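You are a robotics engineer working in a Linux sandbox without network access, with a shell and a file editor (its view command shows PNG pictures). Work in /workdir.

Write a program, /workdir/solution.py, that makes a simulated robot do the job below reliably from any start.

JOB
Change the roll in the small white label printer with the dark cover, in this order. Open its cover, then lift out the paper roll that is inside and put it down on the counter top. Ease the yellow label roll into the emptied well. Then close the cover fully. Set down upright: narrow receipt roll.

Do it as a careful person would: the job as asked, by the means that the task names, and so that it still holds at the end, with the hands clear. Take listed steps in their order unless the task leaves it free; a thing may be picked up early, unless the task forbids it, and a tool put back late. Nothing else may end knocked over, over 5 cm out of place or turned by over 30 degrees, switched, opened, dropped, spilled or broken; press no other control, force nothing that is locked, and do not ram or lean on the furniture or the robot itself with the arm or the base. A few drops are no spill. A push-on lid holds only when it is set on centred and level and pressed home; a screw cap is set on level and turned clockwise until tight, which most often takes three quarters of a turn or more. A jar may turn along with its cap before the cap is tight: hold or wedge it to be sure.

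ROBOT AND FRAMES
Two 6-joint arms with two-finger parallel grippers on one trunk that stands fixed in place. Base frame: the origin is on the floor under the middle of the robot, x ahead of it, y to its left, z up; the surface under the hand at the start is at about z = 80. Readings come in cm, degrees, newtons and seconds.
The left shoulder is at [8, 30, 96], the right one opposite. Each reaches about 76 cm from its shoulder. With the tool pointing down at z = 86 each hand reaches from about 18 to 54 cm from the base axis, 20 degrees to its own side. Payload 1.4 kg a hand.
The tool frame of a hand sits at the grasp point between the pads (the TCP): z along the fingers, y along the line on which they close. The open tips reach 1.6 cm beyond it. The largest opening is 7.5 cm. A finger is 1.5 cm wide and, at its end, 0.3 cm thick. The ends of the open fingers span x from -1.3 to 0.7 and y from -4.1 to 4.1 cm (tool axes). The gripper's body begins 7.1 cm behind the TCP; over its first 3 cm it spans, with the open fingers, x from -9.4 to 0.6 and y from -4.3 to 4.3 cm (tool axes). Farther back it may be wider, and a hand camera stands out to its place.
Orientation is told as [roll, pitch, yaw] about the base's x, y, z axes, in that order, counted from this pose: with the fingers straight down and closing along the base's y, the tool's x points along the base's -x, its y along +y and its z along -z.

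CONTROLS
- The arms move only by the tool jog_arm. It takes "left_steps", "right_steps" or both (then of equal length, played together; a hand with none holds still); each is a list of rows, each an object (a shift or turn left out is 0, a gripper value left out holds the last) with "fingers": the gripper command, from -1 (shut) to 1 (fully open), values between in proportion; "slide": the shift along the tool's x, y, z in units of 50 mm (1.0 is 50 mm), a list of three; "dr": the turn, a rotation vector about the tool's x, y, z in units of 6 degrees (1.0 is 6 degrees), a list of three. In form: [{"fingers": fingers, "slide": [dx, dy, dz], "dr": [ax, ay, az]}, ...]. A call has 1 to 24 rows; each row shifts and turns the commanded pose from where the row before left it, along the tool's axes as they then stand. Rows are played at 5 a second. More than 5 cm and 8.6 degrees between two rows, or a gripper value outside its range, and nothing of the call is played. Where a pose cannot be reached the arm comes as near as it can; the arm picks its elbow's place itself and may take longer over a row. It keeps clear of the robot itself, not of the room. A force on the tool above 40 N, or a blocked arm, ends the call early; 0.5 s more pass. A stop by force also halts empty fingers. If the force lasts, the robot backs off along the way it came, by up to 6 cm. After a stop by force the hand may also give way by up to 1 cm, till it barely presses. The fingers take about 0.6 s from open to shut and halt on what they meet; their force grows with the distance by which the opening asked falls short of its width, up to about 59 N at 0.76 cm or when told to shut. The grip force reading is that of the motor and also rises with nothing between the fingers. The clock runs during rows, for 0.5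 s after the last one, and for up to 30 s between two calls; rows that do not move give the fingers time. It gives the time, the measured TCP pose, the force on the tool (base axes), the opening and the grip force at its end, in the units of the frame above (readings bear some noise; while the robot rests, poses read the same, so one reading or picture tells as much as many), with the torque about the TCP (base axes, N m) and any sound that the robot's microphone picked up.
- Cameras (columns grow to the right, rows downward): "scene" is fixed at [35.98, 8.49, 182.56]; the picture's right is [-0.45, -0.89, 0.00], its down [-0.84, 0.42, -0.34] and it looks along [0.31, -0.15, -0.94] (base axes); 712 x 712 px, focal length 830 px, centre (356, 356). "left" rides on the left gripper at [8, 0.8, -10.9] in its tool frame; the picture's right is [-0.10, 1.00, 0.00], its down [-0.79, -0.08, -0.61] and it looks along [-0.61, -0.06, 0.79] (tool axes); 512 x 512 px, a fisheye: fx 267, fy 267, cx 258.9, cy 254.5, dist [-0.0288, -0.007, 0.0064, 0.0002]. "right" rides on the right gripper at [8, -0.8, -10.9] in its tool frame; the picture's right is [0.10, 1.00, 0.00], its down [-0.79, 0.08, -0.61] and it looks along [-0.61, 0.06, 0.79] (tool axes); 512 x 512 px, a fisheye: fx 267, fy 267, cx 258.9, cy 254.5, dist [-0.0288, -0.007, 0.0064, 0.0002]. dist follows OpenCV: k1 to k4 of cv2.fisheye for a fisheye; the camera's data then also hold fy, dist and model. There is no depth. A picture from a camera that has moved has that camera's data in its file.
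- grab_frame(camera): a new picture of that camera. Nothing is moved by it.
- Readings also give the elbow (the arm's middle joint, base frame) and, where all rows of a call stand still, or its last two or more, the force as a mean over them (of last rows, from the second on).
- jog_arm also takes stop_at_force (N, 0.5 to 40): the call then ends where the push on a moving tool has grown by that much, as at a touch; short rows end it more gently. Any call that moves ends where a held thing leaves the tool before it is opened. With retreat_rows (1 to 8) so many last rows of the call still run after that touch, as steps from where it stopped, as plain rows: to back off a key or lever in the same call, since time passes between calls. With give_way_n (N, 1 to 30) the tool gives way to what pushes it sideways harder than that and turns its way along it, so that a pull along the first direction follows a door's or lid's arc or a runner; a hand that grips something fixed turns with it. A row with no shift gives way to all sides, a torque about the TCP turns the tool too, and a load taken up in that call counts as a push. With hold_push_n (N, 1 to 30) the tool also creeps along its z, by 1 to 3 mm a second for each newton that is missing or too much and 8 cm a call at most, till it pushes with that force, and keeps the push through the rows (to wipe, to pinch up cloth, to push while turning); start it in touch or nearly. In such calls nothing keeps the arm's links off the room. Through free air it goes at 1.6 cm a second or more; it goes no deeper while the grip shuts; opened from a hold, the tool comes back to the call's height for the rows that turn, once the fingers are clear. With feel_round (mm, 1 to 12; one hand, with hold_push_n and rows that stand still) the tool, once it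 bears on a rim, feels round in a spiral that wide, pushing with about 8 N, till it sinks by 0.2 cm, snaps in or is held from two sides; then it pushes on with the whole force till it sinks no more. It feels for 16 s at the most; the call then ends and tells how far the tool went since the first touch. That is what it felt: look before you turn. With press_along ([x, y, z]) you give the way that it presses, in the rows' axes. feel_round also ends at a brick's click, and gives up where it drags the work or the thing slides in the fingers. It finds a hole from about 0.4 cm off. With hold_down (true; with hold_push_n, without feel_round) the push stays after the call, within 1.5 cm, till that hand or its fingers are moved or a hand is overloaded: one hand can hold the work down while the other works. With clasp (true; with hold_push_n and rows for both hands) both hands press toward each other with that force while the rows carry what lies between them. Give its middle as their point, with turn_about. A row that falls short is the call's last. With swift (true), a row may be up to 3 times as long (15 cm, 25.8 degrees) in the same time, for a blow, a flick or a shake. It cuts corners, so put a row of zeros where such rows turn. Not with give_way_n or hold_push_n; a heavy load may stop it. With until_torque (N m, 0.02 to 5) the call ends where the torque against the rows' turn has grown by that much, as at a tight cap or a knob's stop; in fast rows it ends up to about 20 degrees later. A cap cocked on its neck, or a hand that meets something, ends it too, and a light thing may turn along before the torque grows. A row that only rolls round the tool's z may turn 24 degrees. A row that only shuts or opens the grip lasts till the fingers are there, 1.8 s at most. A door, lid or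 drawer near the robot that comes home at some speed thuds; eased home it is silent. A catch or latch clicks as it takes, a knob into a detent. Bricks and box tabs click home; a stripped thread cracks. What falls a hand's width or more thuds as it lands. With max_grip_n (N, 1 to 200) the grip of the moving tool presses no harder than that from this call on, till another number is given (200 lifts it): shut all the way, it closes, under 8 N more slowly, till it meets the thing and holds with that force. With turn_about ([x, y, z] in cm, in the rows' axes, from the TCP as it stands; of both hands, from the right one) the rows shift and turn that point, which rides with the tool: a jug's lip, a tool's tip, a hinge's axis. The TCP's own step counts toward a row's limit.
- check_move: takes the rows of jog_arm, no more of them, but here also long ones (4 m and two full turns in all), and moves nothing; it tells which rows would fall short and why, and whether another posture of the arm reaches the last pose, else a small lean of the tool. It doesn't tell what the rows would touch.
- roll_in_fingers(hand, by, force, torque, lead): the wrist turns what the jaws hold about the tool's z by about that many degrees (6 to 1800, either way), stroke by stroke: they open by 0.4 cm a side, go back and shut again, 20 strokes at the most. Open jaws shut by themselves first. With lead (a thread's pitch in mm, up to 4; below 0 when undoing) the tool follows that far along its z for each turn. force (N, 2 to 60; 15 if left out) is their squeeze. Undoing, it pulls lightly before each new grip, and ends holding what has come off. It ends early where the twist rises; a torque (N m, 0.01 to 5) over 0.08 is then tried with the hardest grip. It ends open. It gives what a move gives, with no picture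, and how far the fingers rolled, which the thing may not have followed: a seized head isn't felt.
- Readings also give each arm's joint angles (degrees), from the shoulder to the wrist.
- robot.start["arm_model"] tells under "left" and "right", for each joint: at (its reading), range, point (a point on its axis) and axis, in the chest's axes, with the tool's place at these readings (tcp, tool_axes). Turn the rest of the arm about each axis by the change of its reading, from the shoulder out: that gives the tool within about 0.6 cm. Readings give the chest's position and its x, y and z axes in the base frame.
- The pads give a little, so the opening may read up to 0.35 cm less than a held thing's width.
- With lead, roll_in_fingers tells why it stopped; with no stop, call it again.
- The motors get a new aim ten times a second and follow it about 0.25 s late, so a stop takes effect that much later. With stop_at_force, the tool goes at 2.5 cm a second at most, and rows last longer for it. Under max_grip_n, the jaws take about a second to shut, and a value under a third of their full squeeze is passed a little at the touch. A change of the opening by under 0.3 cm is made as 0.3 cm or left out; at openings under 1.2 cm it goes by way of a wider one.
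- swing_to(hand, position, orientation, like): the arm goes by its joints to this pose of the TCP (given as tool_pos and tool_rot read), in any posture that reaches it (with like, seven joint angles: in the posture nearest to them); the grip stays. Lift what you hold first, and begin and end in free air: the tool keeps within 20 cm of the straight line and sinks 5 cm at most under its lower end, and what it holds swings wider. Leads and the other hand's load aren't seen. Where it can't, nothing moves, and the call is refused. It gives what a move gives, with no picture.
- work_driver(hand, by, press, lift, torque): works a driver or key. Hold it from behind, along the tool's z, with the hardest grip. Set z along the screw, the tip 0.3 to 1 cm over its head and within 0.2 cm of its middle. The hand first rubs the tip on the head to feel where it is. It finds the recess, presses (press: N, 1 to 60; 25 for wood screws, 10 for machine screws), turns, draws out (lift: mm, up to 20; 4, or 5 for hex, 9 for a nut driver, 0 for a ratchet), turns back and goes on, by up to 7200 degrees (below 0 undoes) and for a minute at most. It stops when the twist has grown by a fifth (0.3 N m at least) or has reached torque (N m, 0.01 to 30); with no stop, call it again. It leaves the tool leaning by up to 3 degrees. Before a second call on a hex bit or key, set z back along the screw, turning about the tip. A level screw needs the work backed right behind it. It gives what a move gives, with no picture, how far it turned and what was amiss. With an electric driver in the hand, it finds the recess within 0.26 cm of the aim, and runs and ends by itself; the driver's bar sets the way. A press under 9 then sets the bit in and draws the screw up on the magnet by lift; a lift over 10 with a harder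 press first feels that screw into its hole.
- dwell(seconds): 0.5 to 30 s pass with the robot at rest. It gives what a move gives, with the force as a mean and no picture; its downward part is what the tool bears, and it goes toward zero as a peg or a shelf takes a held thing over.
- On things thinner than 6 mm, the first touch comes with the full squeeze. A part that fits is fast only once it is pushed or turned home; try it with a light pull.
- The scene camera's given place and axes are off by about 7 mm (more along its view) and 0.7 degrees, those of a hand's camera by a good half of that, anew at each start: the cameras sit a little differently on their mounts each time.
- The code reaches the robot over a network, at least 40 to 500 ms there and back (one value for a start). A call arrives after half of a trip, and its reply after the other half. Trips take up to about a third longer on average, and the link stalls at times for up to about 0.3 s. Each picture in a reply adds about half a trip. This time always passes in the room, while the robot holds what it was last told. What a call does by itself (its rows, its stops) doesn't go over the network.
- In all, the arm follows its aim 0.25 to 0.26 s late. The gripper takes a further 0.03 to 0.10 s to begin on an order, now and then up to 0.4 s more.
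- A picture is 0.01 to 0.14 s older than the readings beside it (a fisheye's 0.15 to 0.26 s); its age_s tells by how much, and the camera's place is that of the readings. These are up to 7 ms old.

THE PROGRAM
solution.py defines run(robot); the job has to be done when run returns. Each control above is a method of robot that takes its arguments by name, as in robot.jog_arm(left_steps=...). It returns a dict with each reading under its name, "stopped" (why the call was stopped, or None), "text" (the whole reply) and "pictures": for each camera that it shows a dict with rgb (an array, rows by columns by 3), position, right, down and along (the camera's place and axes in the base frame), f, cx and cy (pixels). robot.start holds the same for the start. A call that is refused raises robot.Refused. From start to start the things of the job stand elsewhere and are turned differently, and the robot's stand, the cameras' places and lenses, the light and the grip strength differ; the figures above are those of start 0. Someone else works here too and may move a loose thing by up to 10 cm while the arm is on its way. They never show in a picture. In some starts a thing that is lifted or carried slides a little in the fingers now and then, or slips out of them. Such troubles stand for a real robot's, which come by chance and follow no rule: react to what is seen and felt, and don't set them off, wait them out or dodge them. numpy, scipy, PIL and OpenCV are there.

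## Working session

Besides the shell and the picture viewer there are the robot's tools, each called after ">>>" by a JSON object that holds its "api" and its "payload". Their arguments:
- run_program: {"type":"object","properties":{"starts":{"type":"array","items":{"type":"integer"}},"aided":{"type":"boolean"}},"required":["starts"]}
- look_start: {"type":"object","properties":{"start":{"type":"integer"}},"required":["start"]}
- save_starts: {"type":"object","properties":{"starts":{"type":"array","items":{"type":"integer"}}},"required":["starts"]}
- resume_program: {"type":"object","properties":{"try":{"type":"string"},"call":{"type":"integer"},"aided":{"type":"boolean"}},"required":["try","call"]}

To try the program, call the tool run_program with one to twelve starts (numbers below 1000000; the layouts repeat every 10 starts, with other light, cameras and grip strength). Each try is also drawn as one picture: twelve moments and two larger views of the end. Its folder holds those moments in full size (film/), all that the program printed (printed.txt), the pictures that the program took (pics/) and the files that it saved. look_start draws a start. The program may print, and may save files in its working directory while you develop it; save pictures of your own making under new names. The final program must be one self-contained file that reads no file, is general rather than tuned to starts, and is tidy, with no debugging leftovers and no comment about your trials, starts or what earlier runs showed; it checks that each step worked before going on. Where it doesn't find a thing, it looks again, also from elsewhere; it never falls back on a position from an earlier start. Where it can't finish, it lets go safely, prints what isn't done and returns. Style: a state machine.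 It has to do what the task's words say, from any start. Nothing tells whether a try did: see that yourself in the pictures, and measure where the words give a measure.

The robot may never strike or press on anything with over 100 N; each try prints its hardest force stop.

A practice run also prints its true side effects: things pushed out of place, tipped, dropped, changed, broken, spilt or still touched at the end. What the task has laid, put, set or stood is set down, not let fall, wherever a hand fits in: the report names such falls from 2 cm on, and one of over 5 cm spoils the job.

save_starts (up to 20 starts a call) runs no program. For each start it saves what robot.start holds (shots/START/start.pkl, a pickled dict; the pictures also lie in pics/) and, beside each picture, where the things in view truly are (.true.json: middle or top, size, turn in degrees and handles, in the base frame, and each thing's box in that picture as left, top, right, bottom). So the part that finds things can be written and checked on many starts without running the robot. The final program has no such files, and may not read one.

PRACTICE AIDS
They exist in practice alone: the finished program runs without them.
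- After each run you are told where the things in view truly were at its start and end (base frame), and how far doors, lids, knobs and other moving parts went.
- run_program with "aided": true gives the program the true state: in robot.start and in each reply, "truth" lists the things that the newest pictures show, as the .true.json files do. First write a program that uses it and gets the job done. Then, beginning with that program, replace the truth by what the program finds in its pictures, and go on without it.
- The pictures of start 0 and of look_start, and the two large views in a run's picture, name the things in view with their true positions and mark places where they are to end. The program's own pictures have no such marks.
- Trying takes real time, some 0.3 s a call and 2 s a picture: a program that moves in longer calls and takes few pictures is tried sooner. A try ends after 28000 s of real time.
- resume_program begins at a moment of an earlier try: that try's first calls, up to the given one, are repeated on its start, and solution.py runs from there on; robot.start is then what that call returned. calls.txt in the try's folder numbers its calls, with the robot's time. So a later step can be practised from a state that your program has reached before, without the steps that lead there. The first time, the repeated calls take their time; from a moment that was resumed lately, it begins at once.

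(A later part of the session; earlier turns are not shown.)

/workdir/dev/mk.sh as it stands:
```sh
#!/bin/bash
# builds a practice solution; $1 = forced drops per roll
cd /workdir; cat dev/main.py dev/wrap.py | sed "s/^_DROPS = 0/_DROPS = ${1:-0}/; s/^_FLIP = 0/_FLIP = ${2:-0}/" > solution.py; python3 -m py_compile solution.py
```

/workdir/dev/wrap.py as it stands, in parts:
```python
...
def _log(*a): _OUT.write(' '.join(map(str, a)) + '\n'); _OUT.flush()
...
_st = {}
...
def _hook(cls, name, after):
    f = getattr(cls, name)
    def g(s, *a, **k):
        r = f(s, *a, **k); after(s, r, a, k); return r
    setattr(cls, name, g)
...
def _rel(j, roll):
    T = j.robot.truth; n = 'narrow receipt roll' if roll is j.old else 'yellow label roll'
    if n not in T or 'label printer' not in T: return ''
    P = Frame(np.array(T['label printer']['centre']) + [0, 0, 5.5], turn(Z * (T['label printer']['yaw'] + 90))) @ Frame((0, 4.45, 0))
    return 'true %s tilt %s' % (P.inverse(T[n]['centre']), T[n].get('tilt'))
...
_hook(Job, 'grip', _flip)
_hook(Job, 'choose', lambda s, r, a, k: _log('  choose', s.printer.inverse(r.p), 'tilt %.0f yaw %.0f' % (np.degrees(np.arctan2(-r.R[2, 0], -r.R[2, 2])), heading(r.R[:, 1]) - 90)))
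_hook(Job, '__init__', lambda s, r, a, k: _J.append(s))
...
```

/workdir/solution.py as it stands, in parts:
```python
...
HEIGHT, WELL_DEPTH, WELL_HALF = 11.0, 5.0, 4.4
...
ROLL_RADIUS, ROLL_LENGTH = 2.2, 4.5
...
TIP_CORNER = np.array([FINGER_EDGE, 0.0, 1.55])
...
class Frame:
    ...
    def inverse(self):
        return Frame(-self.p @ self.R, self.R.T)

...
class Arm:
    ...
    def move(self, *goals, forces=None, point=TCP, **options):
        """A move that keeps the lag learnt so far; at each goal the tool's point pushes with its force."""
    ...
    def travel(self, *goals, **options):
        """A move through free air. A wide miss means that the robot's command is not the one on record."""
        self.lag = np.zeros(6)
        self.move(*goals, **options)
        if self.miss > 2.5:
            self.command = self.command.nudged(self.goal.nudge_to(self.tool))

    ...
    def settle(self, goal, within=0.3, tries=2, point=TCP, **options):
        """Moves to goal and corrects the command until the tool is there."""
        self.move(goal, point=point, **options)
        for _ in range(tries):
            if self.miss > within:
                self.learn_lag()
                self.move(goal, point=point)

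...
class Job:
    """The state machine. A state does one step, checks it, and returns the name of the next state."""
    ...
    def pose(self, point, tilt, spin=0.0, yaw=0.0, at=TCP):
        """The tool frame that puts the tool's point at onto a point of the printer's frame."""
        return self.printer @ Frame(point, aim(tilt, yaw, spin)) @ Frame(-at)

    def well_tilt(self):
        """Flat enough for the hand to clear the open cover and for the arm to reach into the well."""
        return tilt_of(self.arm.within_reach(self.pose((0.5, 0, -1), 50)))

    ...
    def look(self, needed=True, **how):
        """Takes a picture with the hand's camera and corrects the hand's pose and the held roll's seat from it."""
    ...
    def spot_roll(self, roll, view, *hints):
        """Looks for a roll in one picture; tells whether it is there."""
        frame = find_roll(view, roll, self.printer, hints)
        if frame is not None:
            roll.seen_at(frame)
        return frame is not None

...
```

```bash
cd /workdir && sed -n 330,800p dev/main.py
```

```text
        grey = cv2.GaussianBlur(self.rgb @ np.array(mix, "f4"), (0, 0), blur)
        return np.dstack([cv2.Sobel(grey, cv2.CV_32F, 1, 0), cv2.Sobel(grey, cv2.CV_32F, 0, 1)]) / 8

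    def tints(self):
        """Pictures of log(red / green), log(blue / green) and green."""
        red, green, blue = cv2.split(cv2.GaussianBlur(self.rgb, (0, 0), 1.2) + 4)
        return np.log(red / green), np.log(blue / green), green

    def blobs(self, mask, least):
        """Middle pixels of the patches of a mask, largest first."""
        count, _, stats, middles = cv2.connectedComponentsWithStats(mask.astype(np.uint8) & self.free)
        return [middles[i] for i in sorted(range(1, count), key=lambda i: -stats[i, 4]) if stats[i, 4] >= least]

    def visible(self, outline, frame):
        """The free part of outline(eye) for a thing that stands at frame (camera's axes)."""
        edges = outline(frame.inverse.p)
        return edges[self.shows(frame(edges[:, 0]))] if len(edges) else edges

    def edge_pixels(self, edges):
        """Pixels of edge samples and their normals toward the brighter side."""
        points = edges[:, 0]
        pixels = self.project(points)
        normals = unit(self.project(points + 0.01 * edges[:, 1]) - pixels)[:, ::-1] * [-1, 1]
        side = ((self.project(points + 0.01 * edges[:, 2]) - pixels) * normals).sum(1)
        return pixels, normals * np.sign(side)[:, None]


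def seek_edges(slopes, pixels, normals, reach, least):
    """Offsets along the normals to the likeliest dark-to-bright step, and where there is one."""
    steps = np.arange(-reach - 0.5, reach + 0.51, 0.5)
    tangents = (normals[:, ::-1] * [-1, 1])[:, None]
    track = pixels[:, None] + steps[:, None] * normals[:, None]
    values = sum(sample(slopes, track + k * tangents, cv2.INTER_CUBIC) for k in (-1, 0, 1)) / 3
    rise, askew = (values * normals[:, None]).sum(-1), np.abs((values * tangents).sum(-1))
    mid = rise[:, 1:-1]
    peak = (mid >= rise[:, :-2]) & (mid > rise[:, 2:]) & (mid > least) & (mid > 1.5 * askew[:, 1:-1])
    merit = np.where(peak, np.sqrt(np.abs(mid)) * np.exp(-0.5 * (steps[1:-1] / reach) ** 2), 0)
    rows, best = np.arange(len(pixels)), merit.argmax(1)
    before, at, after = (rise[rows, best + k] for k in range(3))
    found = merit[rows, best] > 0
    offsets = steps[best + 1] + 0.25 * (before - after) / np.minimum(before - 2 * at + after, -1e-6)
    return np.where(found, offsets, 0), found


def fit_outline(view, slopes, outline, place, sigma, reaches, x=None, least=2.0):
    """Moves a thing until its outline lies on the picture's edges.

    place(x) is its frame in the camera's axes, with x expected within sigma of zero.
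    Returns x, the share of the samples that lie on an edge, and their number."""
    sigma = np.array(sigma, float)
    x = np.zeros(len(sigma)) if x is None else np.array(x, float)
    for reach in reaches:
        edges = view.visible(outline, place(x))
        if len(edges) < 8:
            return x, 0.0, 0
        pixels, normals = view.edge_pixels(place(x).edges(edges))
        offsets, found = seek_edges(slopes, pixels, normals, reach, least)
        moves = np.array([view.project(place(x + d)(edges[:, 0])) - pixels for d in np.diag(sigma / 100)])
        jacobian = 100 * (moves * normals).sum(-1).T
        step = np.zeros(len(x))
        for scale in (1.0, 0.5, 0.3, 0.25, 0.25):
            weights = found / (1 + ((offsets - jacobian @ step) / (scale * reach)) ** 2) ** 2
            normal = jacobian.T @ (jacobian * weights[:, None]) + np.eye(len(x))
            step = np.linalg.solve(normal, jacobian.T @ (weights * offsets) - x / sigma)
        x += step * sigma
    on_edge = found & (np.abs(offsets - jacobian @ step) < 1.2)
    return x, on_edge.mean(), on_edge.sum()


def merit(share, count):
    """By how many the samples that lie on an edge outnumber those that don't."""
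    return 2 * count - count / max(share, 0.01)


def best_shift(view, slopes, outline, frame, spread, full=4.0):
    """Swings a thing about the camera, by up to spread pixels, to where the edges best support it.

    Returns the support (0 to 1) and the swung frame."""
    edges = frame.edges(view.visible(outline, frame))
    if len(edges) < 12:
        return 0.0, frame
    steps = np.arange(-(spread // 3), spread // 3 + 1) * 3 / view.focal[0]
    sight = unit(edges[:, 0].mean(0))
    across = unit(np.cross(Y, sight))
    swings = Rotation.from_rotvec(corners(steps, steps) @ [across, np.cross(sight, across)]).as_matrix()
    pixels = view.project(edges[:, 0] @ swings.transpose(0, 2, 1))
    values = sample(slopes, pixels) * sample(view.free, pixels, cv2.INTER_NEAREST)[..., None]
    rise, size = (values * view.edge_pixels(edges)[1]).sum(-1), np.linalg.norm(values, axis=-1)
    support = (np.clip(rise / full, 0, 1) * (rise / (size + 1e-6)) ** 4).mean(1)
    return support.max(), Frame(R=swings[support.argmax()]) @ frame


def find_printer(view, cover):
    """The printer's frame, searched for round every green key and red switch in view, or None."""
    red, blue, green = view.tints()
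    coarse, fine = view.slopes(GREY, 2.0), view.slopes(GREY)

    def outline(eye):
        return body_outline(eye, cover)

    guesses = []
    for mask, part in (((red < -0.35) & (blue < -0.1) & (green > 50), KEY), (red > 0.6, SWITCH)):
        for pixel in view.blobs(mask, 15)[:6]:
            point = view.on_level(pixel, COUNTER_Z + HEIGHT + part[1, 2])
            if point is None or np.linalg.norm(point[:2]) > 110:
                continue
            for yaw in range(-48, 49, 6):
                guess = Frame(point, turn(Z * yaw)) @ Frame(-part.mean(0) - Z * part[1, 2] / 2)
                support, seen = best_shift(view, coarse, outline, view.frame.inverse @ guess, 6)
                guesses.append((support, Frame((view.frame @ seen).p, guess.R)))
    best, most = None, 0.55
    for _, guess in sorted(guesses, key=lambda entry: -entry[0])[:4]:
        def place(x):
            return view.frame.inverse @ guess.nudged(x)
        slack = 0.5 if view.dist is None else 3.0
        x, share, count = fit_outline(view, fine, outline, place, (2, 2, 1, slack, slack, 5), (8, 6, 4, 3, 2, 2))
        if share > most and count > 40:
            found = guess.nudged(x)
            best, most = Frame((*found.p[:2], COUNTER_Z + HEIGHT), turn(Z * heading(found.R[:, 0]))), share
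    return best


class Roll:
    """One of the two rolls: how it looks and where it was last seen."""

    def __init__(self, name, core, mix, patches):
        self.name, self.core, self.mix, self.patches = name, core, mix, patches
        self.frame = None

    def outline(self, eye):
        return roll_outline(eye, self.core)

    @property
    def upright(self):
        return abs(self.frame.R[2, 2]) > 0.9

    def seen_at(self, frame):
        """Both ends look alike, so a roll that has toppled is taken to point its top the way it went."""
        if self.frame is not None and abs(frame.R[2, 2]) < 0.9:
            top = frame.p - self.frame.p if self.upright else self.frame.R[:, 2]
            if top[:2] @ frame.R[:2, 2] < 0:
                frame = frame @ Frame(R=turn(X * 180))
        self.frame = frame


def yellow_patches(red, blue, green):
    return (-blue - 2 * red > 0.3) & (red > -0.15) & (green > 40)


def white_patches(red, blue, green):
    return (red - blue < 0.27) & (red > -0.15) & (green > 70)


def find_roll(view, roll, printer, hints=()):
    """The frame of a standing or lying roll, searched for at the hints and where its colour shows."""
    coarse, fine = view.slopes(roll.mix, 2.0), view.slopes(roll.mix, 1.2)
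    patches = cv2.morphologyEx(roll.patches(*view.tints()).astype(np.uint8), cv2.MORPH_OPEN, np.ones((5, 5)))
    places = list(hints)
    for pixel in view.blobs(patches, 100)[:12]:
        for level in (COUNTER_Z, printer.p[2] - WELL_DEPTH, printer.p[2]):
            point = view.on_level(pixel, level + ROLL_RADIUS)
            if point is not None and support_level(printer, point) == level:
                places.append(point)
    places = [place for place in places if box_distance(SEARCH_AREA, printer.inverse(place)) < 1]
    attitudes = [np.eye(3)] + [turn(Z * yaw) @ turn(Y * 90) for yaw in range(0, 180, 20)]
    guesses = []
    for place, attitude in itertools.product(places, attitudes):
        guess = Frame((*place[:2], support_level(printer, place) + ROLL_RADIUS), attitude)

        def outline(eye, into=printer.inverse @ guess):
            return unhidden(roll.outline(eye), eye, WALLS, into)

        spread = min(45, 2.5 * view.focal[0] / np.linalg.norm(guess.p - view.frame.p))
        support, seen = best_shift(view, coarse, outline, view.frame.inverse @ guess, spread, 1.5)
        point = view.on_level(view.project(seen.p), guess.p[2])
        if point is not None:
            guesses.append((support, Frame(point, attitude), outline))
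    best, most = None, 10
    for _, guess, outline in sorted(guesses, key=lambda entry: -entry[0])[:6]:
        def place(x):
            return view.frame.inverse @ guess.nudged(x)
        x, share, count = fit_outline(view, fine, outline, place, (1, 1, 0.4, 1, 1, 10), (6, 4, 3, 2, 2), least=0.8)
        inside = place(x)(corners((-1.3, 0, 1.3), (-1.3, 0, 1.3), (-1.5, 0, 1.5)))
        tinted = sample(patches, view.project(inside), cv2.INTER_NEAREST)[view.shows(inside)]
        if share > 0.6 and merit(share, count) > most and tinted.sum() > 0.3 * len(tinted):
            best, most = guess.nudged(x), merit(share, count)
    return best


def refit_held_roll(view, roll, mount, seat):
    """The seat of a roll in the fingers, where it may have slid or swung, or None if that is not clear."""
    coarse, fine = view.slopes(roll.mix, 2.0), view.slopes(roll.mix, 1.2)
    guesses = [seat]
    for swing in (0, -15, 15, -30, 30, -50, 50):
        swung = Frame(seat.p, turn(Y * swing) @ seat.R)
        shifted = mount(best_shift(view, coarse, roll.outline, mount.inverse @ swung, 36, 1.5)[1].p)
        guesses.append(Frame(shifted * (1, 0, 1), swung.R))
    best, most = None, 0.78
    for guess in guesses:
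        x, share, count = fit_outline(view, fine, roll.outline, lambda x: mount.inverse @ guess.nudged(x),
                                      (0.6, 0.15, 0.6, 2, 8, 2), (10, 7, 5, 3, 2, 2), least=0.8)
        if share > most and count >= 20:
            best, most = guess.nudged(x), share + 0.05
    return best


def in_well(printer, point):
    return np.abs(printer.inverse(point)[:2]).max() < WELL_HALF


def support_level(printer, point):
    """Height of the surface that a thing at point rests on."""
    if in_well(printer, point):
        return printer.p[2] - WELL_DEPTH
    local = printer.inverse(point)[:2]
    return printer.p[2] if np.all((local > BODY[0, :2]) & (local < BODY[1, :2])) else COUNTER_Z


# ---------------------------------------------------------------- the arm

class Chain:
    """The arm's kinematics, in the coordinates of its readings."""

    WEIGHTS = np.array([1, 1, 1, 0.3, 0.3, 0.3])

    def __init__(self, model, chest):
        movable = np.ptp(model["range"], axis=1) > 0
        self.zero, limits, points, axes = (np.array(model[k], float)[movable] for k in ("at", "range", "point", "axis"))
        self.limits = limits.T + [(3, 3, 28, 3, 3, 3), (-3, -3, -8, -3, -3, -3)]
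        self.points, self.axes = chest(points), axes @ chest.R.T
        self.tool = chest @ Frame(model["tcp"], np.array(model["tool_axes"]).T)

    def forward(self, angles):
        """The tool's frame, and a point and the axis of each joint."""
        link, points, axes = Frame(), [], []
        for point, axis, angle in zip(self.points, self.axes, angles - self.zero):
            points.append(link(point))
            axes.append(link.R @ axis)
            swing = turn(axis * angle)
            link = link @ Frame(point - swing @ point, swing)
        return link @ self.tool, np.array(points), np.array(axes)

    def joint_step(self, angles, nudge):
        """The joint motion that nudges the tool."""
        tool, points, axes = self.forward(angles)
        jacobian = (self.WEIGHTS * np.c_[np.radians(np.cross(axes, tool.p - points)), axes]).T
        return jacobian.T @ np.linalg.solve(jacobian @ jacobian.T + 1e-4 * np.eye(6), self.WEIGHTS * nudge)

    def solve(self, goal):
        """Joint angles for a tool frame with some room left in every joint, and whether they reach it."""
        angles = np.array([heading(goal.p - self.points[0]), 30, 90, 20, 90, 0])
        for _ in range(20):
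            miss = self.forward(angles)[0].nudge_to(goal)
            if np.linalg.norm(self.WEIGHTS * miss) < 0.02:
                return angles, True
            step = self.joint_step(angles, miss)
            angles = np.clip(angles + step * min(1, 25 / np.abs(step).max()), *self.limits)
        return angles, False

    def command(self, start, goal, force, point):
        """The command that brings the soft, sticky joints from start to goal, to push there with a tool point."""
        angles, _ = self.solve(goal)
        tool, points, axes = self.forward(angles)
        lead = JOINT_SLACK * np.clip(self.joint_step(angles, start.nudge_to(goal)) / 0.3, -1, 1)
        torques = (np.cross(tool(point) - points, force) * axes).sum(1) / 100
        return self.forward(angles + lead + np.degrees(torques / JOINT_STIFFNESS))[0] @ tool.inverse @ goal


class Arm:
    """One arm. Goals are true tool frames; error leads from the reading to the true frame."""

    def __init__(self, robot, hand):
        self.robot, self.hand, self.reply = robot, hand, robot.start
        chest = Frame(self.reply["chest position"], np.array(self.reply["chest axes"]).T)
        self.chain = Chain(self.reply["arm_model"][hand], chest)
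        self.command = self.goal = self.reading
        self.error = np.zeros(6)
        self.lag = np.zeros(6)
        self.heard = ""
        self.mount = self.reading.inverse @ View(self.reply["pictures"][hand]).frame
        self.calibrated = False
        self.calibrate(self.reply["pictures"][hand])

    @property
    def reading(self):
        axes = Rotation.from_euler("xyz", self.reply[self.hand + "_tool_rot"], degrees=True).as_matrix()
        return Frame(self.reply[self.hand + "_tool_pos"], axes @ TOOL_DOWN)

    @property
    def tool(self):
        return self.reading.nudged(self.error)

    @property
    def width(self):
        return self.reply[self.hand + "_gripper_width"]

    def as_read(self, goal):
        return goal.nudged(-self.error)

    def bearing(self, point):
        return heading(point - self.chain.points[0])

    def reaches(self, *goals):
        return all(self.chain.solve(self.as_read(goal))[1] for goal in goals)

    def within_reach(self, goal, point=TCP):
        """goal, tipped (or else turned ahead) about a point of the tool as little as the arm needs to get there."""
        axis = unit(np.cross(goal.R[:, 2] + 0.05 * unit(goal.p - self.chain.points[0]), Z))
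        tips = np.outer(sorted(range(-40, 41, 2), key=abs), axis)
        turns = np.outer(np.linspace(0.1, 1, 10), turn_of(aim(55, self.bearing(goal.p)) @ goal.R.T))
        for swing in (*tips, *turns):
            tipped = Frame(goal(point), turn(swing) @ goal.R) @ Frame(-point)
            if self.reaches(tipped):
                return tipped
        raise Setback("a place is out of reach")

    def allowed(self, goal):
        """Whether the robot can hold the tool at goal without meeting itself."""
        step = self.command.inverse @ self.as_read(goal)
        row = {"slide": (step.p / 5).tolist(), "dr": (turn_of(step.R) / 6).tolist()}
        reply = self.robot.check_move(**{self.hand + "_steps": [row]})
        return "every row is in reach" in reply["text"]

    def hull(self, goal):
        """Points all over the open hand, its camera and the wrist's motor, with the tool at goal."""
        parts = [corners(*(np.linspace(low, high, 5) for low, high in box.T)) for box in (PALM, CARRIAGE)]
        parts += [finger_points(FULL_OPENING, side) for side in (-1, 1)]
        parts.append(np.linspace(PALM[:, 2].min() * Z, self.mount.p, 5))
        parts.append(self.mount(corners(*[(-1.1, 1.1)] * 3)))
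        tool, points, axes = self.chain.forward(self.chain.solve(self.as_read(goal))[0])
        parts.append(tool.inverse(points[4] - 2 * axes[4] + corners(*[(-3.5, 0, 3.5)] * 3)))
        return goal(np.concatenate(parts))

    def calibrate(self, picture):
        """Finds the camera's true seat on the hand from the outline of the open fingers."""
        view = View(picture)
        x, share, _ = fit_outline(view, view.slopes((0.4, 0.4, 0.2)), lambda eye: finger_outline(self.width),
                                  lambda x: self.mount.nudged(x).inverse, (0.8, 0.5, 0.8, 0.5, 0.5, 0.5),
                                  (14, 14, 10, 8, 6, 4, 3, 2, 2))
        if share > 0.7:
            self.mount, self.calibrated = self.mount.nudged(x), True

    def picture(self):
        return self.robot.grab_frame(camera=self.hand)["pictures"][self.hand]

    def view(self, picture=None):
        """A picture of the hand's camera, with the gripper masked out."""
        view = View(picture or self.picture())
        view.frame = self.tool @ self.mount
        for part in (finger_points(self.width, -1), finger_points(self.width, 1), corners(*PALM.T)):
            view.hide(self.mount.inverse(part))
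        return view

    def play(self, commands, opening=None, step=2.5, rest=1, **options):
        """Runs the commanded pose through frames, while the fingers go evenly to opening."""
        rows, at = [], self.command
        for command in commands:
            shift, twist = command.p - at.p, turn_of(at.R.T @ command.R)
            count = int(np.ceil(max(np.linalg.norm(shift) / step, np.linalg.norm(twist) / min(8, 3 * step), 1)))
            for _ in range(count):
                rows.append({"slide": (shift @ at.R / count / 5).tolist(), "dr": (twist / count / 6).tolist()})
                at = Frame(at.p + shift / count, at.R @ turn(twist / count))
        if opening is not None:
            for row, width in zip(rows, np.linspace(self.width, opening, len(rows) + 1)[1:]):
                row["fingers"] = float(np.clip(2 * width / FULL_OPENING - 1, -1, 1))
        rows += [{"slide": [0.0, 0.0, 0.0]} for _ in range(rest)]
        for first in range(0, len(rows), 24):
            self.reply = self.robot.jog_arm(**{self.hand + "_steps": rows[first:first + 24]}, **options)
            self.heard += str(self.reply.get("heard", ""))
            if self.reply["stopped"] or "out of reach" in self.reply["text"]:
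                self.command, self.lag = self.reading, np.zeros(6)
                raise Setback(f"the move was cut short ({self.reply['stopped'] or 'out of reach'})")
        self.command = at

    def move(self, *goals, forces=None, point=TCP, **options):
        """A move that keeps the lag learnt so far; at each goal the tool's point pushes with its force."""
        goals = [self.within_reach(goal, point) for goal in goals]
        frames = [self.reading] + [self.as_read(goal) for goal in goals]
        forces = np.zeros((len(goals), 3)) if forces is None else forces
        self.goal = goals[-1]
        self.play([self.chain.command(start, goal, force, point).nudged(self.lag)
                   for start, goal, force in zip(frames, frames[1:], forces)], **options)

    def travel(self, *goals, **options):
        """A move through free air. A wide miss means that the robot's command is not the one on record."""
        self.lag = np.zeros(6)
        self.move(*goals, **options)
        if self.miss > 2.5:
            self.command = self.command.nudged(self.goal.nudge_to(self.tool))

    @property
    def miss(self):
        return np.linalg.norm(self.goal.p - self.tool.p)

    def learn_lag(self):
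        self.lag = np.clip(self.lag + 0.8 * self.tool.nudge_to(self.goal), -2, 2)

    def settle(self, goal, within=0.3, tries=2, point=TCP, **options):
        """Moves to goal and corrects the command until the tool is there."""
        self.move(goal, point=point, **options)
        for _ in range(tries):
            if self.miss > within:
                self.learn_lag()
                self.move(goal, point=point)

    def fingers(self, opening, force=200):
        self.play([self.command], opening, rest=2, max_grip_n=force)


# ---------------------------------------------------------------- the job

def sink_depth(tilt):
    """How far below the rim the TCP may go before the fingers' thick part meets the well's sides."""
    return 3.3 * np.cos(np.radians(tilt)) - FINGER_EDGE * np.sin(np.radians(tilt))


class Job:
    """The state machine. A state does one step, checks it, and returns the name of the next state."""

    TRIES = 8
    OPEN, STAND, LOAD, SHUT = STEPS = ("open the cover", "stand the old roll on the counter",
                                       "put the yellow roll into the well", "close the cover")

    def __init__(self, robot):
        self.robot = robot
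        self.arm = None
        self.printer = None
        self.cover = 0.0
        self.old = Roll("old roll", 0.83, (-0.6, 0.0, 1.0), white_patches)
        self.new = Roll("yellow roll", 0.72, (-0.45, 1.0, -0.5), yellow_patches)
        self.held = None
        self.seat = None
        self.done = set()
        self.visits = collections.Counter()

    def run(self):
        state = "survey"
        while state != "finished":
            self.visits[state] += 1
            if self.visits[state] > self.TRIES * (2 if state in ("survey", "recover") else 1):
                state = "give_up"
            try:
                state = getattr(self, state)()
            except (Setback, self.robot.Refused) as setback:
                print(f"{state}: {setback}")
                state = "finished" if state == "give_up" else "recover"
        left = [step for step in self.STEPS if step not in self.done]
        print("Not done: " + "; ".join(left) if left else "The roll is changed and the cover is shut.")

    def next_step(self):
        """The state that goes on from what is done and how the cover stands."""
        if self.LOAD in self.done:
            return "draw_cover" if self.cover > 8 else "latch_cover" if self.cover > COVER_AJAR else "check"
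        if self.cover < COVER_OPEN - 7 or self.OPEN not in self.done:
            return "pry_cover" if self.cover < 6 else "swing_cover"
        return "take_roll"

    @property
    def due(self):
        """The roll whose turn it is."""
        return self.new if self.STAND in self.done else self.old

    # ------------------------------------------------------------ poses

    def pose(self, point, tilt, spin=0.0, yaw=0.0, at=TCP):
        """The tool frame that puts the tool's point at onto a point of the printer's frame."""
        return self.printer @ Frame(point, aim(tilt, yaw, spin)) @ Frame(-at)

    def well_tilt(self):
        """Flat enough for the hand to clear the open cover and for the arm to reach into the well."""
        return tilt_of(self.arm.within_reach(self.pose((0.5, 0, -1), 50)))
```

```bash
cd /workdir && sed -n 800,1290p dev/main.py
```

```text
        return tilt_of(self.arm.within_reach(self.pose((0.5, 0, -1), 50)))

    def aloft(self, frame, height=6.0):
        """frame, raised to at least a height above the printer's top."""
        return frame + max(0.0, self.printer.p[2] + height - frame.p[2]) * Z

    def clearance(self, goal, roll):
        """How near the hand at goal comes to the counter, the printer and the other roll."""
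        points = self.arm.hull(goal)
        gaps = [points[:, 2] - COUNTER_Z + 0.7, box_distance(BODY - 0.7 * Z, self.printer.inverse(points))]
        other = self.old if roll is self.new else self.new
        if other.frame is not None:
            gaps.append(box_distance(other.frame.p + [[-3.0], [3.0]], points))
        return np.min(gaps)

    def choose(self, goals, roll):
        """The first of some tool frames over the counter that is clear and can be reached from above."""
        for goal in goals:
            if self.clearance(goal, roll) > 0.9 and self.arm.reaches(goal, goal + 5 * Z) and self.arm.allowed(goal):
                return goal
        raise Setback(f"there is no room for the hand at the {roll.name}")

    def grasp(self, roll, axes):
        """The tool frame with these axes that takes a roll on the counter."""
        if not roll.upright:
            return Frame(roll.frame.p + 0.3 * Z, axes)
        rise = WELL_DEPTH - ROLL_LENGTH / 2 - sink_depth(self.well_tilt())
        return Frame(roll.frame.p + rise * Z + 0.2 * axes[:, 2] * (1, 1, 0), axes)

    def plan_grasp(self, roll):
        """A standing roll is taken as it is to sit in the well; a lying one, if it can be, so that a tilt stands it up."""
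        if roll.upright:
            yaws = self.arm.bearing(roll.frame.p) + np.array([0, 15, -15, 30, -30, 45, -45, 65, -65])
            options = itertools.product((min(self.well_tilt(), 54), 42, 30, 15), yaws)
        else:
            top = heading(roll.frame.R[:, 2])
            options = [(-26, top), (50, top + 180), (-18, top), (44, top + 180)]
            options += itertools.product((25, 10, 40, 0, 52), top + np.array([0, 180, 90, -90]))
        return self.choose((self.grasp(roll, aim(*option)) for option in options), roll).R

    def plan_placing(self, feet):
        """The tool frame that stands the held roll up, or else lays it crosswise for a better grip."""
        core, tilts = self.seat.R[:, 2], np.arange(-28, 55, 2)
        rises = np.array([(aim(tilt) @ core)[2] for tilt in tilts])
        if rises.max() > 0.9:
            tilt, yaws = tilts[rises.argmax()], (0, 25, -25, 60, -60, 90, -90)
        elif abs(core[1]) > 0.7:
            tilt, yaws = 30, (0, 15, -15)
        else:
            tilt, yaws = tilts[np.abs(rises).argmin()], (90, -90, 75, -75)
        return self.choose((self.placing(foot, aim(tilt - less * np.sign(tilt), self.arm.bearing(foot) + yaw))
                            for less, foot, yaw in itertools.product((0, 6, 12), feet, yaws)), self.held)

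    def placing(self, foot, axes):
        """The tool frame with these axes that brings the held roll down on a point."""
        rise = abs((axes @ self.seat.R)[2, 2])
        height = rise * ROLL_LENGTH / 2 + np.sqrt(max(0.0, 1 - rise ** 2)) * ROLL_RADIUS
        return Frame(foot + height * Z - axes @ self.seat.p, axes)

    def free_spots(self, roll):
        """Places on the bare counter before the printer, the handiest first.

        The arm hides some of the counter, so a patch counts as bare if it looks so now or did at the start."""
        view, other = self.scene(), self.old if roll is self.new else self.new
        if other.frame is not None and not in_well(self.printer, other.frame.p):
            self.spot_roll(other, view, other.frame.p)
        local = corners((-23, -20, -17), np.arange(-14, 27, 2), (-HEIGHT,))
        spots = self.printer(local)
        patches = spots[:, None] + corners(np.linspace(-6, 4, 6), np.linspace(-6, 6, 7), (0,))
        odd = True
        for view in (view, View(self.robot.start["pictures"]["scene"])):
            tints = sample(np.dstack(view.tints()[:2]), view.project(view.frame.inverse(patches)))
            odd &= np.abs(tints - np.median(tints, axis=(0, 1))).max(-1) > 0.15
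        gaps = 99 if other.frame is None else np.linalg.norm((spots - other.frame.p)[:, :2], axis=1)
        cost = np.linalg.norm(local[:, :2] - (-20, 8), axis=1) + 3 * np.maximum(0, 20 - gaps) + 100 * odd.mean(1)
        return spots[np.argsort(cost)]

    # ------------------------------------------------------------ looking

    def scene(self):
        return View(self.robot.grab_frame(camera="scene")["pictures"]["scene"])

    def track(self, view, wide=False, cover_known=True):
        """Corrects the hand's pose from the printer's outline; tells whether that was found."""
        arm, tool = self.arm, self.arm.tool
        slopes = view.slopes(GREY)

        def outline(eye):
            return (printer_outline if cover_known else body_outline)(eye, self.cover)

        def place(x):
            return (tool.nudged(x) @ arm.mount).inverse @ self.printer

        fits = [] if wide else [fit_outline(view, slopes, outline, place, (0.5,) * 3 + (1.2,) * 3, (9, 7, 5, 3, 2, 2))]
        if wide or fits[0][1] < 0.7:
            coarse, seen = view.slopes(GREY, 2.0), place(np.zeros(6))
            for roll, nearer in itertools.product((-4, 0, 4), (-2, 0, 2)) if wide else ((0, 0),):
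                start = Frame(seen.p + nearer * unit(seen.p), turn(unit(seen.p) * roll) @ seen.R)
                _, swung = best_shift(view, coarse, outline, start, 66 if wide else 30)
                x = tool.nudge_to(self.printer @ swung.inverse @ arm.mount.inverse)
                fits.append(fit_outline(view, slopes, outline, place, (1.5,) * 3 + (3,) * 3,
                                        (10, 8, 6, 4, 3, 2, 2), x))
        x, share, count = max(fits, key=lambda fit: fit[1] * fit[2])
        if share < 0.6 or count < 35:
            return False
        arm.error = arm.reading.nudge_to(tool.nudged(x))
        view.frame = arm.tool @ arm.mount
        return True

    def look(self, needed=True, **how):
        """Takes a picture with the hand's camera and corrects the hand's pose and the held roll's seat from it."""
        arm = self.arm
        picture = arm.picture()
        view = arm.view(picture)
        if self.held:
            self.check_grip(self.held)
            self.seat = refit_held_roll(View(picture), self.held, arm.mount, self.seat) or self.seat
            view.hide((arm.mount.inverse @ self.seat)(corners(*[(-ROLL_RADIUS, ROLL_RADIUS)] * 3)))
        if not self.track(view, **how) and needed:
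            raise Setback("the printer is not where it was")
        return view

    def measure_cover(self):
        """Looks at the cover and returns how far it stands open."""
        view = self.look(cover_known=False)
        seen, coarse, fine = view.frame.inverse @ self.printer, view.slopes(GREY, 1.5), view.slopes(GREY)

        def support(angle):
            return best_shift(view, coarse, lambda eye: cover_outline(eye, angle), seen @ cover_frame(angle), 0)[0]

        angle = max(np.arange(COVER_STOP + 1), key=support)
        for _ in range(2):
            x, share, _ = fit_outline(view, fine, lambda eye: cover_outline(eye, angle),
                                      lambda x: seen @ cover_frame(angle + x[0]), (6,), (4, 3, 2))
            angle = float(np.clip(angle + x[0], 0, COVER_STOP))
        if share < 0.35:
            raise Setback("the cover can't be made out")
        self.cover = angle
        return angle

    def view_cover(self, *via):
        """Measures the cover from an angle that suits any opening."""
        self.arm.travel(*via, self.pose((-10, -7, 11), 48, yaw=24), opening=FULL_OPENING, max_grip_n=200)
        return self.measure_cover()

    def spot_roll(self, roll, view, *hints):
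        """Looks for a roll in one picture; tells whether it is there."""
        frame = find_roll(view, roll, self.printer, hints)
        if frame is not None:
            roll.seen_at(frame)
        return frame is not None

    def search_roll(self, roll):
        """Looks for a roll where it was last, and then from more and more places."""
        arm, well = self.arm, self.printer(-3 * Z)
        last = roll.frame.p if roll.frame is not None else well if roll is self.old else self.printer((-22, 0, -9))
        x, y = np.clip(self.printer.inverse(last)[:2], (-30, -20), (-16, 30))
        stands = [self.pose((*place, 6), 15, yaw=arm.bearing(self.printer((*place, 0))))
                  for place in ((x, y), (-26, -18), (-24, 20), (-20, 0))]
        stands.insert(0 if support_level(self.printer, last) > COUNTER_Z else 1, self.pose((-4, 0, 9), self.well_tilt()))
        hints = (last, well) if self.cover > 45 else (last,)
        for stand in stands:
            arm.travel(self.aloft(arm.tool, 5), stand, opening=FULL_OPENING, max_grip_n=200)
            if self.spot_roll(roll, self.look(needed=False), *hints) or self.spot_roll(roll, self.scene(), *hints):
                return
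        raise Setback(f"the {roll.name} is nowhere to be seen")

    def search_printer(self):
        """Finds the printer from above, moving the hand aside and looking with it if need be."""
        start = self.robot.start["pictures"]
        scene = View(start["scene"]) if self.arm is None else self.scene()
        found = find_printer(scene, self.cover)
        if self.arm is None:
            self.arm = Arm(self.robot, "left" if found is not None and found.p[1] > 0 else "right")
            if found is not None:
                self.new.frame = (find_roll(scene, self.new, found)
                                  or find_roll(self.arm.view(start[self.arm.hand]), self.new, found))
            self.arm.travel(self.arm.tool + 8 * Z)
        for yaw in (-25, 15, 45):
            if found is None:
                shoulder = self.arm.chain.points[0]
                yaw *= -np.sign(shoulder[1])
                point = shoulder * (1, 1, 0) + turn(Z * yaw) @ (34, 0, COUNTER_Z + 26)
                self.arm.travel(self.arm.tool + 2 * Z, Frame(point, aim(35, yaw)), opening=FULL_OPENING)
                found = find_printer(self.scene(), self.cover) or find_printer(self.arm.view(), self.cover)
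        if found is None:
            raise Setback("the printer is nowhere to be seen")
        self.printer = found

    # ------------------------------------------------------------ handling a roll

    def note_release(self):
        if self.held:
            self.held.frame, self.held = self.arm.tool @ self.seat, None

    def check_grip(self, roll):
        if not 3.7 < self.arm.width < 4.9:
            self.note_release()
            raise Setback(f"the {roll.name} is not in the fingers")

    def grip(self, roll):
        self.arm.fingers(0, ROLL_GRIP)
        self.check_grip(roll)
        seat = self.arm.tool.inverse @ roll.frame
        core = Y if abs(seat.R[1, 2]) > 0.7 else unit(seat.R[:, 2] * (1, 0, 1))
        self.held, self.seat = roll, Frame(seat.p * (1, 0, 1), turn_onto(core))

    def centre_in_well(self, roll):
        """Draws a roll away from the well's walls, with the fingertips resting on its top."""
        arm, tilt = self.arm, self.well_tilt()

        def on_top(place, lift=0.0):
            return self.pose((*place, ROLL_LENGTH - WELL_DEPTH + lift), tilt, at=TIP_CORNER)

        place, middle = self.printer.inverse(roll.frame.p)[:2], (-0.2, 0)
        arm.fingers(0)
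        arm.settle(on_top(place, 1.2), 0.3, point=TIP_CORNER, step=1.0)
        arm.move(on_top(place), on_top(middle), forces=[-2 * Z] * 2, point=TIP_CORNER, step=0.5)
        arm.move(on_top(middle, 2.5), step=1.0, rest=0)
        roll.frame = Frame(self.printer((*middle, -3)), roll.frame.R)

    def take_from_well(self, roll):
        arm, tilt = self.arm, self.well_tilt()

        def over(z, back=0.0):
            x, y, _ = self.printer.inverse(roll.frame.p)
            return self.pose((np.clip(x + 0.2, -1.5, 1.2) - back, np.clip(y, -0.9, 0.9), z), tilt)

        arm.travel(self.pose((-4, 0, 9), tilt), opening=6.4)
        for pulls in range(3):
            arm.travel(over(5.5, 1.0), opening=6.4)
            if not (self.spot_roll(roll, self.look(), roll.frame.p) and in_well(self.printer, roll.frame.p)):
                raise Setback(f"the {roll.name} is not in the well")
            if pulls == 2 or np.all(np.abs(self.printer.inverse(roll.frame.p)[:2]) < (1.2, 0.7)):
                break
            self.centre_in_well(roll)
        arm.settle(over(2.8), 0.3, step=1.0)
        arm.move(over(0.8), opening=6.1, step=0.6)
        if arm.miss < 0.7:
            arm.learn_lag()
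        arm.move(over(-sink_depth(tilt)), opening=5.3, step=0.6)
        if arm.miss > 1.6:
            raise Setback("the fingers did not get down beside the roll")
        self.grip(roll)
        arm.move(over(4.6), self.pose((-4, 0, 5.6), tilt), step=1.2)

    def take_from_counter(self, roll):
        """Comes down in stages, looking each time whether the roll is still there."""
        arm = self.arm
        for _ in range(4):
            axes, planned = self.plan_grasp(roll), roll.frame
            arm.travel(self.aloft(self.grasp(roll, axes), arm.tool.p[2] - self.printer.p[2]), rest=0)
            for height in (8, 4):
                arm.travel(self.grasp(roll, axes) + height * Z, opening=FULL_OPENING)
                if not self.spot_roll(roll, self.look(needed=False), roll.frame.p):
                    raise Setback(f"the {roll.name} is not where it was")
                turned = abs(roll.frame.R[:, 2] @ planned.R[:, 2]) < 0.97
                if turned or np.linalg.norm(roll.frame.p - planned.p) > 3:
                    break
            else:
                arm.settle(self.grasp(roll, axes), 0.4, step=1.0)
                self.grip(roll)
                return arm.move(arm.goal + 3 * Z, step=1.2)
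            arm.travel(arm.tool + (9 - height) * Z)
        raise Setback(f"the {roll.name} does not stay in its place")

    def set_down(self, goal, opening, doubt):
        """Lowers the held roll until it bears, no higher than doubt above goal, and lets go."""
        arm = self.arm
        arm.move(goal + 1.5 * Z, step=0.8)
        if arm.miss < 0.8:
            arm.learn_lag()
        for depth in np.arange(0.2, 3.5, 0.6):
            before = arm.tool.p[2]
            arm.move(goal + -depth * Z, step=0.4)
            if before - arm.tool.p[2] < 0.25:
                break
        else:
            raise Setback("the roll met no ground")
        if arm.tool.p[2] - goal.p[2] > doubt:
            raise Setback("the roll met something above the ground")
        self.check_grip(self.held)
        self.note_release()
        resting = Frame(arm.tool.p, goal.R)
        arm.fingers(opening)
        return resting

    # ------------------------------------------------------------ states

    def survey(self):
        """Finds the printer, learns how far the hand is from its readings, and sees how the cover stands."""
        self.search_printer()
        arm = self.arm
        arm.travel(self.aloft(arm.tool), self.pose((-16, -2, 14), 45), opening=FULL_OPENING, max_grip_n=200)
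        if not arm.calibrated:
            arm.calibrate(arm.picture())
        self.look(wide=True, cover_known=False)
        self.view_cover()
        return self.next_step()

    def pry_cover(self):
        """Spreads the fingers between the tab and the printer's top, which frees the catch."""
        arm = self.arm

        def tip(x, z):
            return self.pose((x, 0, z), 82, 90, at=TIP)

        arm.travel(self.pose((-16, 0, 8), 70, 90), opening=0)
        self.look()
        arm.travel(tip(-12.5, 2.2))
        self.look()
        arm.settle(tip(-8.7, 1.7), 0.5, step=1.5)
        self.look()
        arm.move(tip(-8.2, 0.9), tip(-6.3, 0.8), step=0.8)
        self.look()
        x, y, z = self.printer.inverse(arm.tool(TIP))
        if not (-7.1 < x < -5.0 and abs(y) < 1.5 and 0 < z < 2.2):
            raise Setback("the fingertips did not get under the tab")
        arm.move(tip(-6.3, 1.3), opening=1.4, rest=0)
        arm.move(tip(-6.2, 2.6), opening=4.2, step=0.2)
        if self.measure_cover() < 6:
            raise Setback("the catch did not let go")
        return "swing_cover"

    def swing_cover(self):
        """Pushes the tab along its arc from below, with no more force than it takes."""
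        arm, back = self.arm, self.printer.R[:, 0]
        spot = np.array([-6.6, 0, TAB[0, 2] - 0.2])

        def under(angle, gap=0.0):
            return self.pose(cover_frame(angle)(spot - gap * Z), 80, 90, at=TIP)

        def reached():
            x, _, z = self.printer.inverse(arm.tool(TIP)) - HINGE
            return np.degrees(np.arctan2(z, -x) - np.arcsin((spot - HINGE)[2] / np.hypot(x, z)))

        start = under(self.cover, 0.7)
        if np.linalg.norm(start.p - arm.tool.p) > 4:
            arm.travel(self.aloft(start + -9 * back), start + -4 * back, opening=0)
            self.look(needed=False)
        arm.fingers(0)
        arm.settle(start, 0.5, point=TIP, step=1.0)
        angle, force = self.cover, 2.5
        for _ in range(24):
            target = min(angle + 8, COVER_OPEN)
            arm.move(under(target), forces=[force * self.printer.R @ cover_frame(target).R[:, 2]], point=TIP, step=0.8)
            angle = max(angle, reached())
            force = np.clip(force + 0.2 * (target - angle), 0, 12)
            if angle > COVER_OPEN - 1:
                break
        if self.view_cover(under(angle, 2), under(angle) + -12 * back) < COVER_OPEN - 5:
            raise Setback("the cover is not wide open")
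        self.done.add(self.OPEN)
        return self.next_step()

    def take_roll(self):
        """Picks up the roll whose turn it is, wherever that is."""
        roll = self.due
        self.search_roll(roll)
        if not in_well(self.printer, roll.frame.p):
            self.take_from_counter(roll)
        else:
            self.take_from_well(roll)
        return "stand_roll" if roll is self.old else "load_roll"

    def stand_roll(self):
        """Stands the held roll on a free spot of the counter."""
        arm, roll = self.arm, self.held
        if self.printer.inverse(arm.tool.p)[0] > -14:
            x, y, _ = self.printer.inverse(arm.tool.p)
            arm.travel(self.aloft(arm.tool), self.aloft(Frame(self.printer((-14, y, 0)), arm.tool.R)))
        feet = self.free_spots(roll)[:12]
        goal = self.plan_placing(feet)
        arm.travel(self.aloft(arm.tool, -1), goal + 7 * Z, goal + 3.5 * Z)
        self.look(needed=False)
        resting = self.set_down(self.plan_placing(feet), FULL_OPENING, 2.5)
        arm.move(resting + 4 * Z, resting + 9 * Z, step=1.5)
        if not self.spot_roll(roll, self.look(needed=False), roll.frame.p):
            raise Setback(f"the {roll.name} is not where it was put")
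        if roll is self.old and roll.upright:
            self.done.add(self.STAND)
        return self.next_step()

    def load_roll(self):
        """Eases the yellow roll down into the middle of the well."""
        arm, tilt = self.arm, self.well_tilt()

        def goal():
            return self.placing(self.printer((0, 0, -WELL_DEPTH)), self.printer.R @ aim(tilt))

        def askew():
            return abs((goal() @ self.seat).R[2, 2]) < 0.92 or self.printer.inverse(goal().p)[2] < -2.6

        self.look(needed=False)
        if askew():
            return "stand_roll"
        arm.travel(self.aloft(arm.tool, 3), self.pose((-14, 0, 6), tilt), self.pose((-4, 0, 7.5), tilt))
        self.look()
        arm.settle(goal() + 6.2 * Z, 0.4, step=1.5)
        self.look(needed=False)
        if askew():
            return "stand_roll"
        arm.settle(goal() + 5.4 * Z, 0.4, step=1.0)
        resting = self.set_down(goal(), 5.3, 1.6)
        arm.move(resting + 3.5 * Z, opening=6.2, step=0.8, rest=0)
        arm.move(resting + 6 * Z, self.pose((-4, 0, 9), tilt))
        if not (self.spot_roll(self.new, self.look(), self.new.frame.p) and in_well(self.printer, self.new.frame.p)):
            raise Setback("the yellow roll is not in the well")
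        self.done.add(self.LOAD)
        self.view_cover()
        return self.next_step()

    def draw_cover(self):
        """Rests the fingers on the tab and draws the cover down along its arc, pressing harder on each try."""
        arm, start = self.arm, self.cover
        contact = np.array([FINGER_EDGE, 0, -0.2])

        def on_tab(angle, lift=0.0):
            point = cover_frame(angle)((TAB[0, 0] + 0.1, -1, TAB[1, 2] - 0.2))
            goal = self.pose(point + lift * Z, np.interp(angle, (15, 60), (50, 62)), at=contact)
            return arm.within_reach(goal, contact)

        over = on_tab(start, 2.5)
        arm.travel(over + -10 * self.printer.R[:, 0], opening=0)
        arm.settle(over, 0.6, 1, step=1.5)
        press = np.interp(tilt_of(over), (62, 88), (3.4, 6.0)) * (1 + 0.3 * (self.visits["draw_cover"] - 1))
        angles = np.linspace(start, 3, int(start / 5) + 2)
        forces = np.outer([0, *np.interp(angles, (25, 50, 70), (1.0, 0.55 * press, press))], -Z)
        arm.move(on_tab(start), *map(on_tab, angles), forces=forces, point=contact, step=0.8)
        if self.view_cover(on_tab(3, 4)) > 8:
            raise Setback("the cover did not follow the fingers")
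        return self.next_step()

    def latch_cover(self):
        """Presses on the tab, harder and harder, until the catch clicks."""
        arm = self.arm
        above = arm.within_reach(self.pose((-6.1, 0, TAB[1, 2] + 3.9), 32, at=TIP_CORNER), TIP_CORNER)
        goal = above + -3.5 * Z
        arm.travel(above, opening=0)
        self.look(needed=False)
        arm.settle(goal + 1.2 * Z, 0.35, step=1.0)
        arm.heard = ""
        for force in range(3, 37, 3):
            arm.move(goal, forces=[-Z * force], point=TIP_CORNER, step=0.7, rest=0)
            drift = np.linalg.norm((arm.tool(TIP_CORNER) - goal(TIP_CORNER))[:2])
            if "click" in arm.heard or drift > 1.3:
                break
        arm.move(goal, above, step=1.5, rest=0)
        if self.view_cover() > COVER_AJAR:
            raise Setback("the cover is still ajar")
        return self.next_step()

    def check(self):
        """Makes sure that the old roll still stands, and takes the hand away."""
        self.done.add(self.SHUT)
        self.done.discard(self.STAND)
        self.search_roll(self.old)
        if not self.old.upright:
            return "take_roll"
        self.done.add(self.STAND)
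        self.arm.travel(self.aloft(self.arm.tool, 9))
        return "finished"

    def recover(self):
        """Backs the hand out of whatever it was doing."""
        arm = self.arm
        if self.held:
            self.check_grip(self.held)
        elif 0.5 < arm.width < 5.5:
            arm.fingers(arm.width + 0.8)
        if self.printer is None:
            return "survey"
        if abs(arm.tool.R[2, 1]) > 0.7:
            arm.travel(arm.tool + -7 * self.printer.R[:, 0], step=1.5)
        arm.travel(self.aloft(arm.tool + 2 * Z, 6 if self.held else 8), step=1.5)
        return "survey" if self.held is None else "stand_roll" if self.held is self.old else "load_roll"

    def give_up(self):
        """Puts down what the hand holds and takes the hand away."""
        if self.held:
            self.stand_roll()
        self.arm.travel(self.arm.tool + 3 * Z, opening=FULL_OPENING, max_grip_n=200)
        return "finished"


def run(robot):
    Job(robot).run()
```

```bash
cd /workdir && python3 - <<'E'
s=open('dev/wrap.py').read()
s=s.replace("_hook(Job, 'choose'", '''_CORNER = 0
_tfw = Job.take_from_well
def _take_from_well(j, roll):
    if _CORNER and not _st.get('cornered'):
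        _st['cornered'] = 1
        rng = np.random.default_rng(int(j.robot.start['pictures']['scene']['rgb'].sum()))
        arm, tilt = j.arm, j.well_tilt()
        on_top = lambda place, lift=0.0: j.pose((*place, ROLL_LENGTH - WELL_DEPTH + lift), tilt, at=TIP_CORNER)
        place = j.printer.inverse(roll.frame.p)[:2]
        to = np.array([(2.3, 2.3), (-2.3, 2.3), (2.3, -2.3), (-2.3, -2.3), (0, 2.3), (0, -2.3), (2.3, 0), (-2.3, 0)])[rng.integers(8)]
        _log('CORNER', to)
        arm.travel(j.pose((-4, 0, 9), tilt), opening=0); arm.travel(on_top(place, 4)); j.look()
        arm.settle(on_top(place, 1.2), 0.3, point=TIP_CORNER, step=1.0)
        arm.move(on_top(place), on_top(to), forces=[-2 * Z] * 2, point=TIP_CORNER, step=0.5)
        arm.move(on_top(to, 2.5), step=1.0, rest=0)
        arm.travel(j.pose((-4, 0, 9), tilt), opening=7.5)
        j.spot_roll(roll, j.look(), roll.frame.p)
    return _tfw(j, roll)
Job.take_from_well = _take_from_well
_hook(Job, 'centre_in_well', lambda s, r, a, k: _log('  centred', _rel(s, a[0])))
_hook(Job, 'choose\'''',1)
open('dev/wrap.py','w').write(s)
s=open('dev/mk.sh').read()
s=s.replace('_FLIP = ${2:-0}/"','_FLIP = ${2:-0}/; s/^_CORNER = 0/_CORNER = ${3:-0}/"')
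open('dev/mk.sh','w').write(s)
E
dev/mk.sh 0 0 1; grep -n "^_CORNER\|^_FLIP\|^_DROPS" solution.py
```

```text
1299:_DROPS = 0
1370:_FLIP = 0
1374:_CORNER = 1
```

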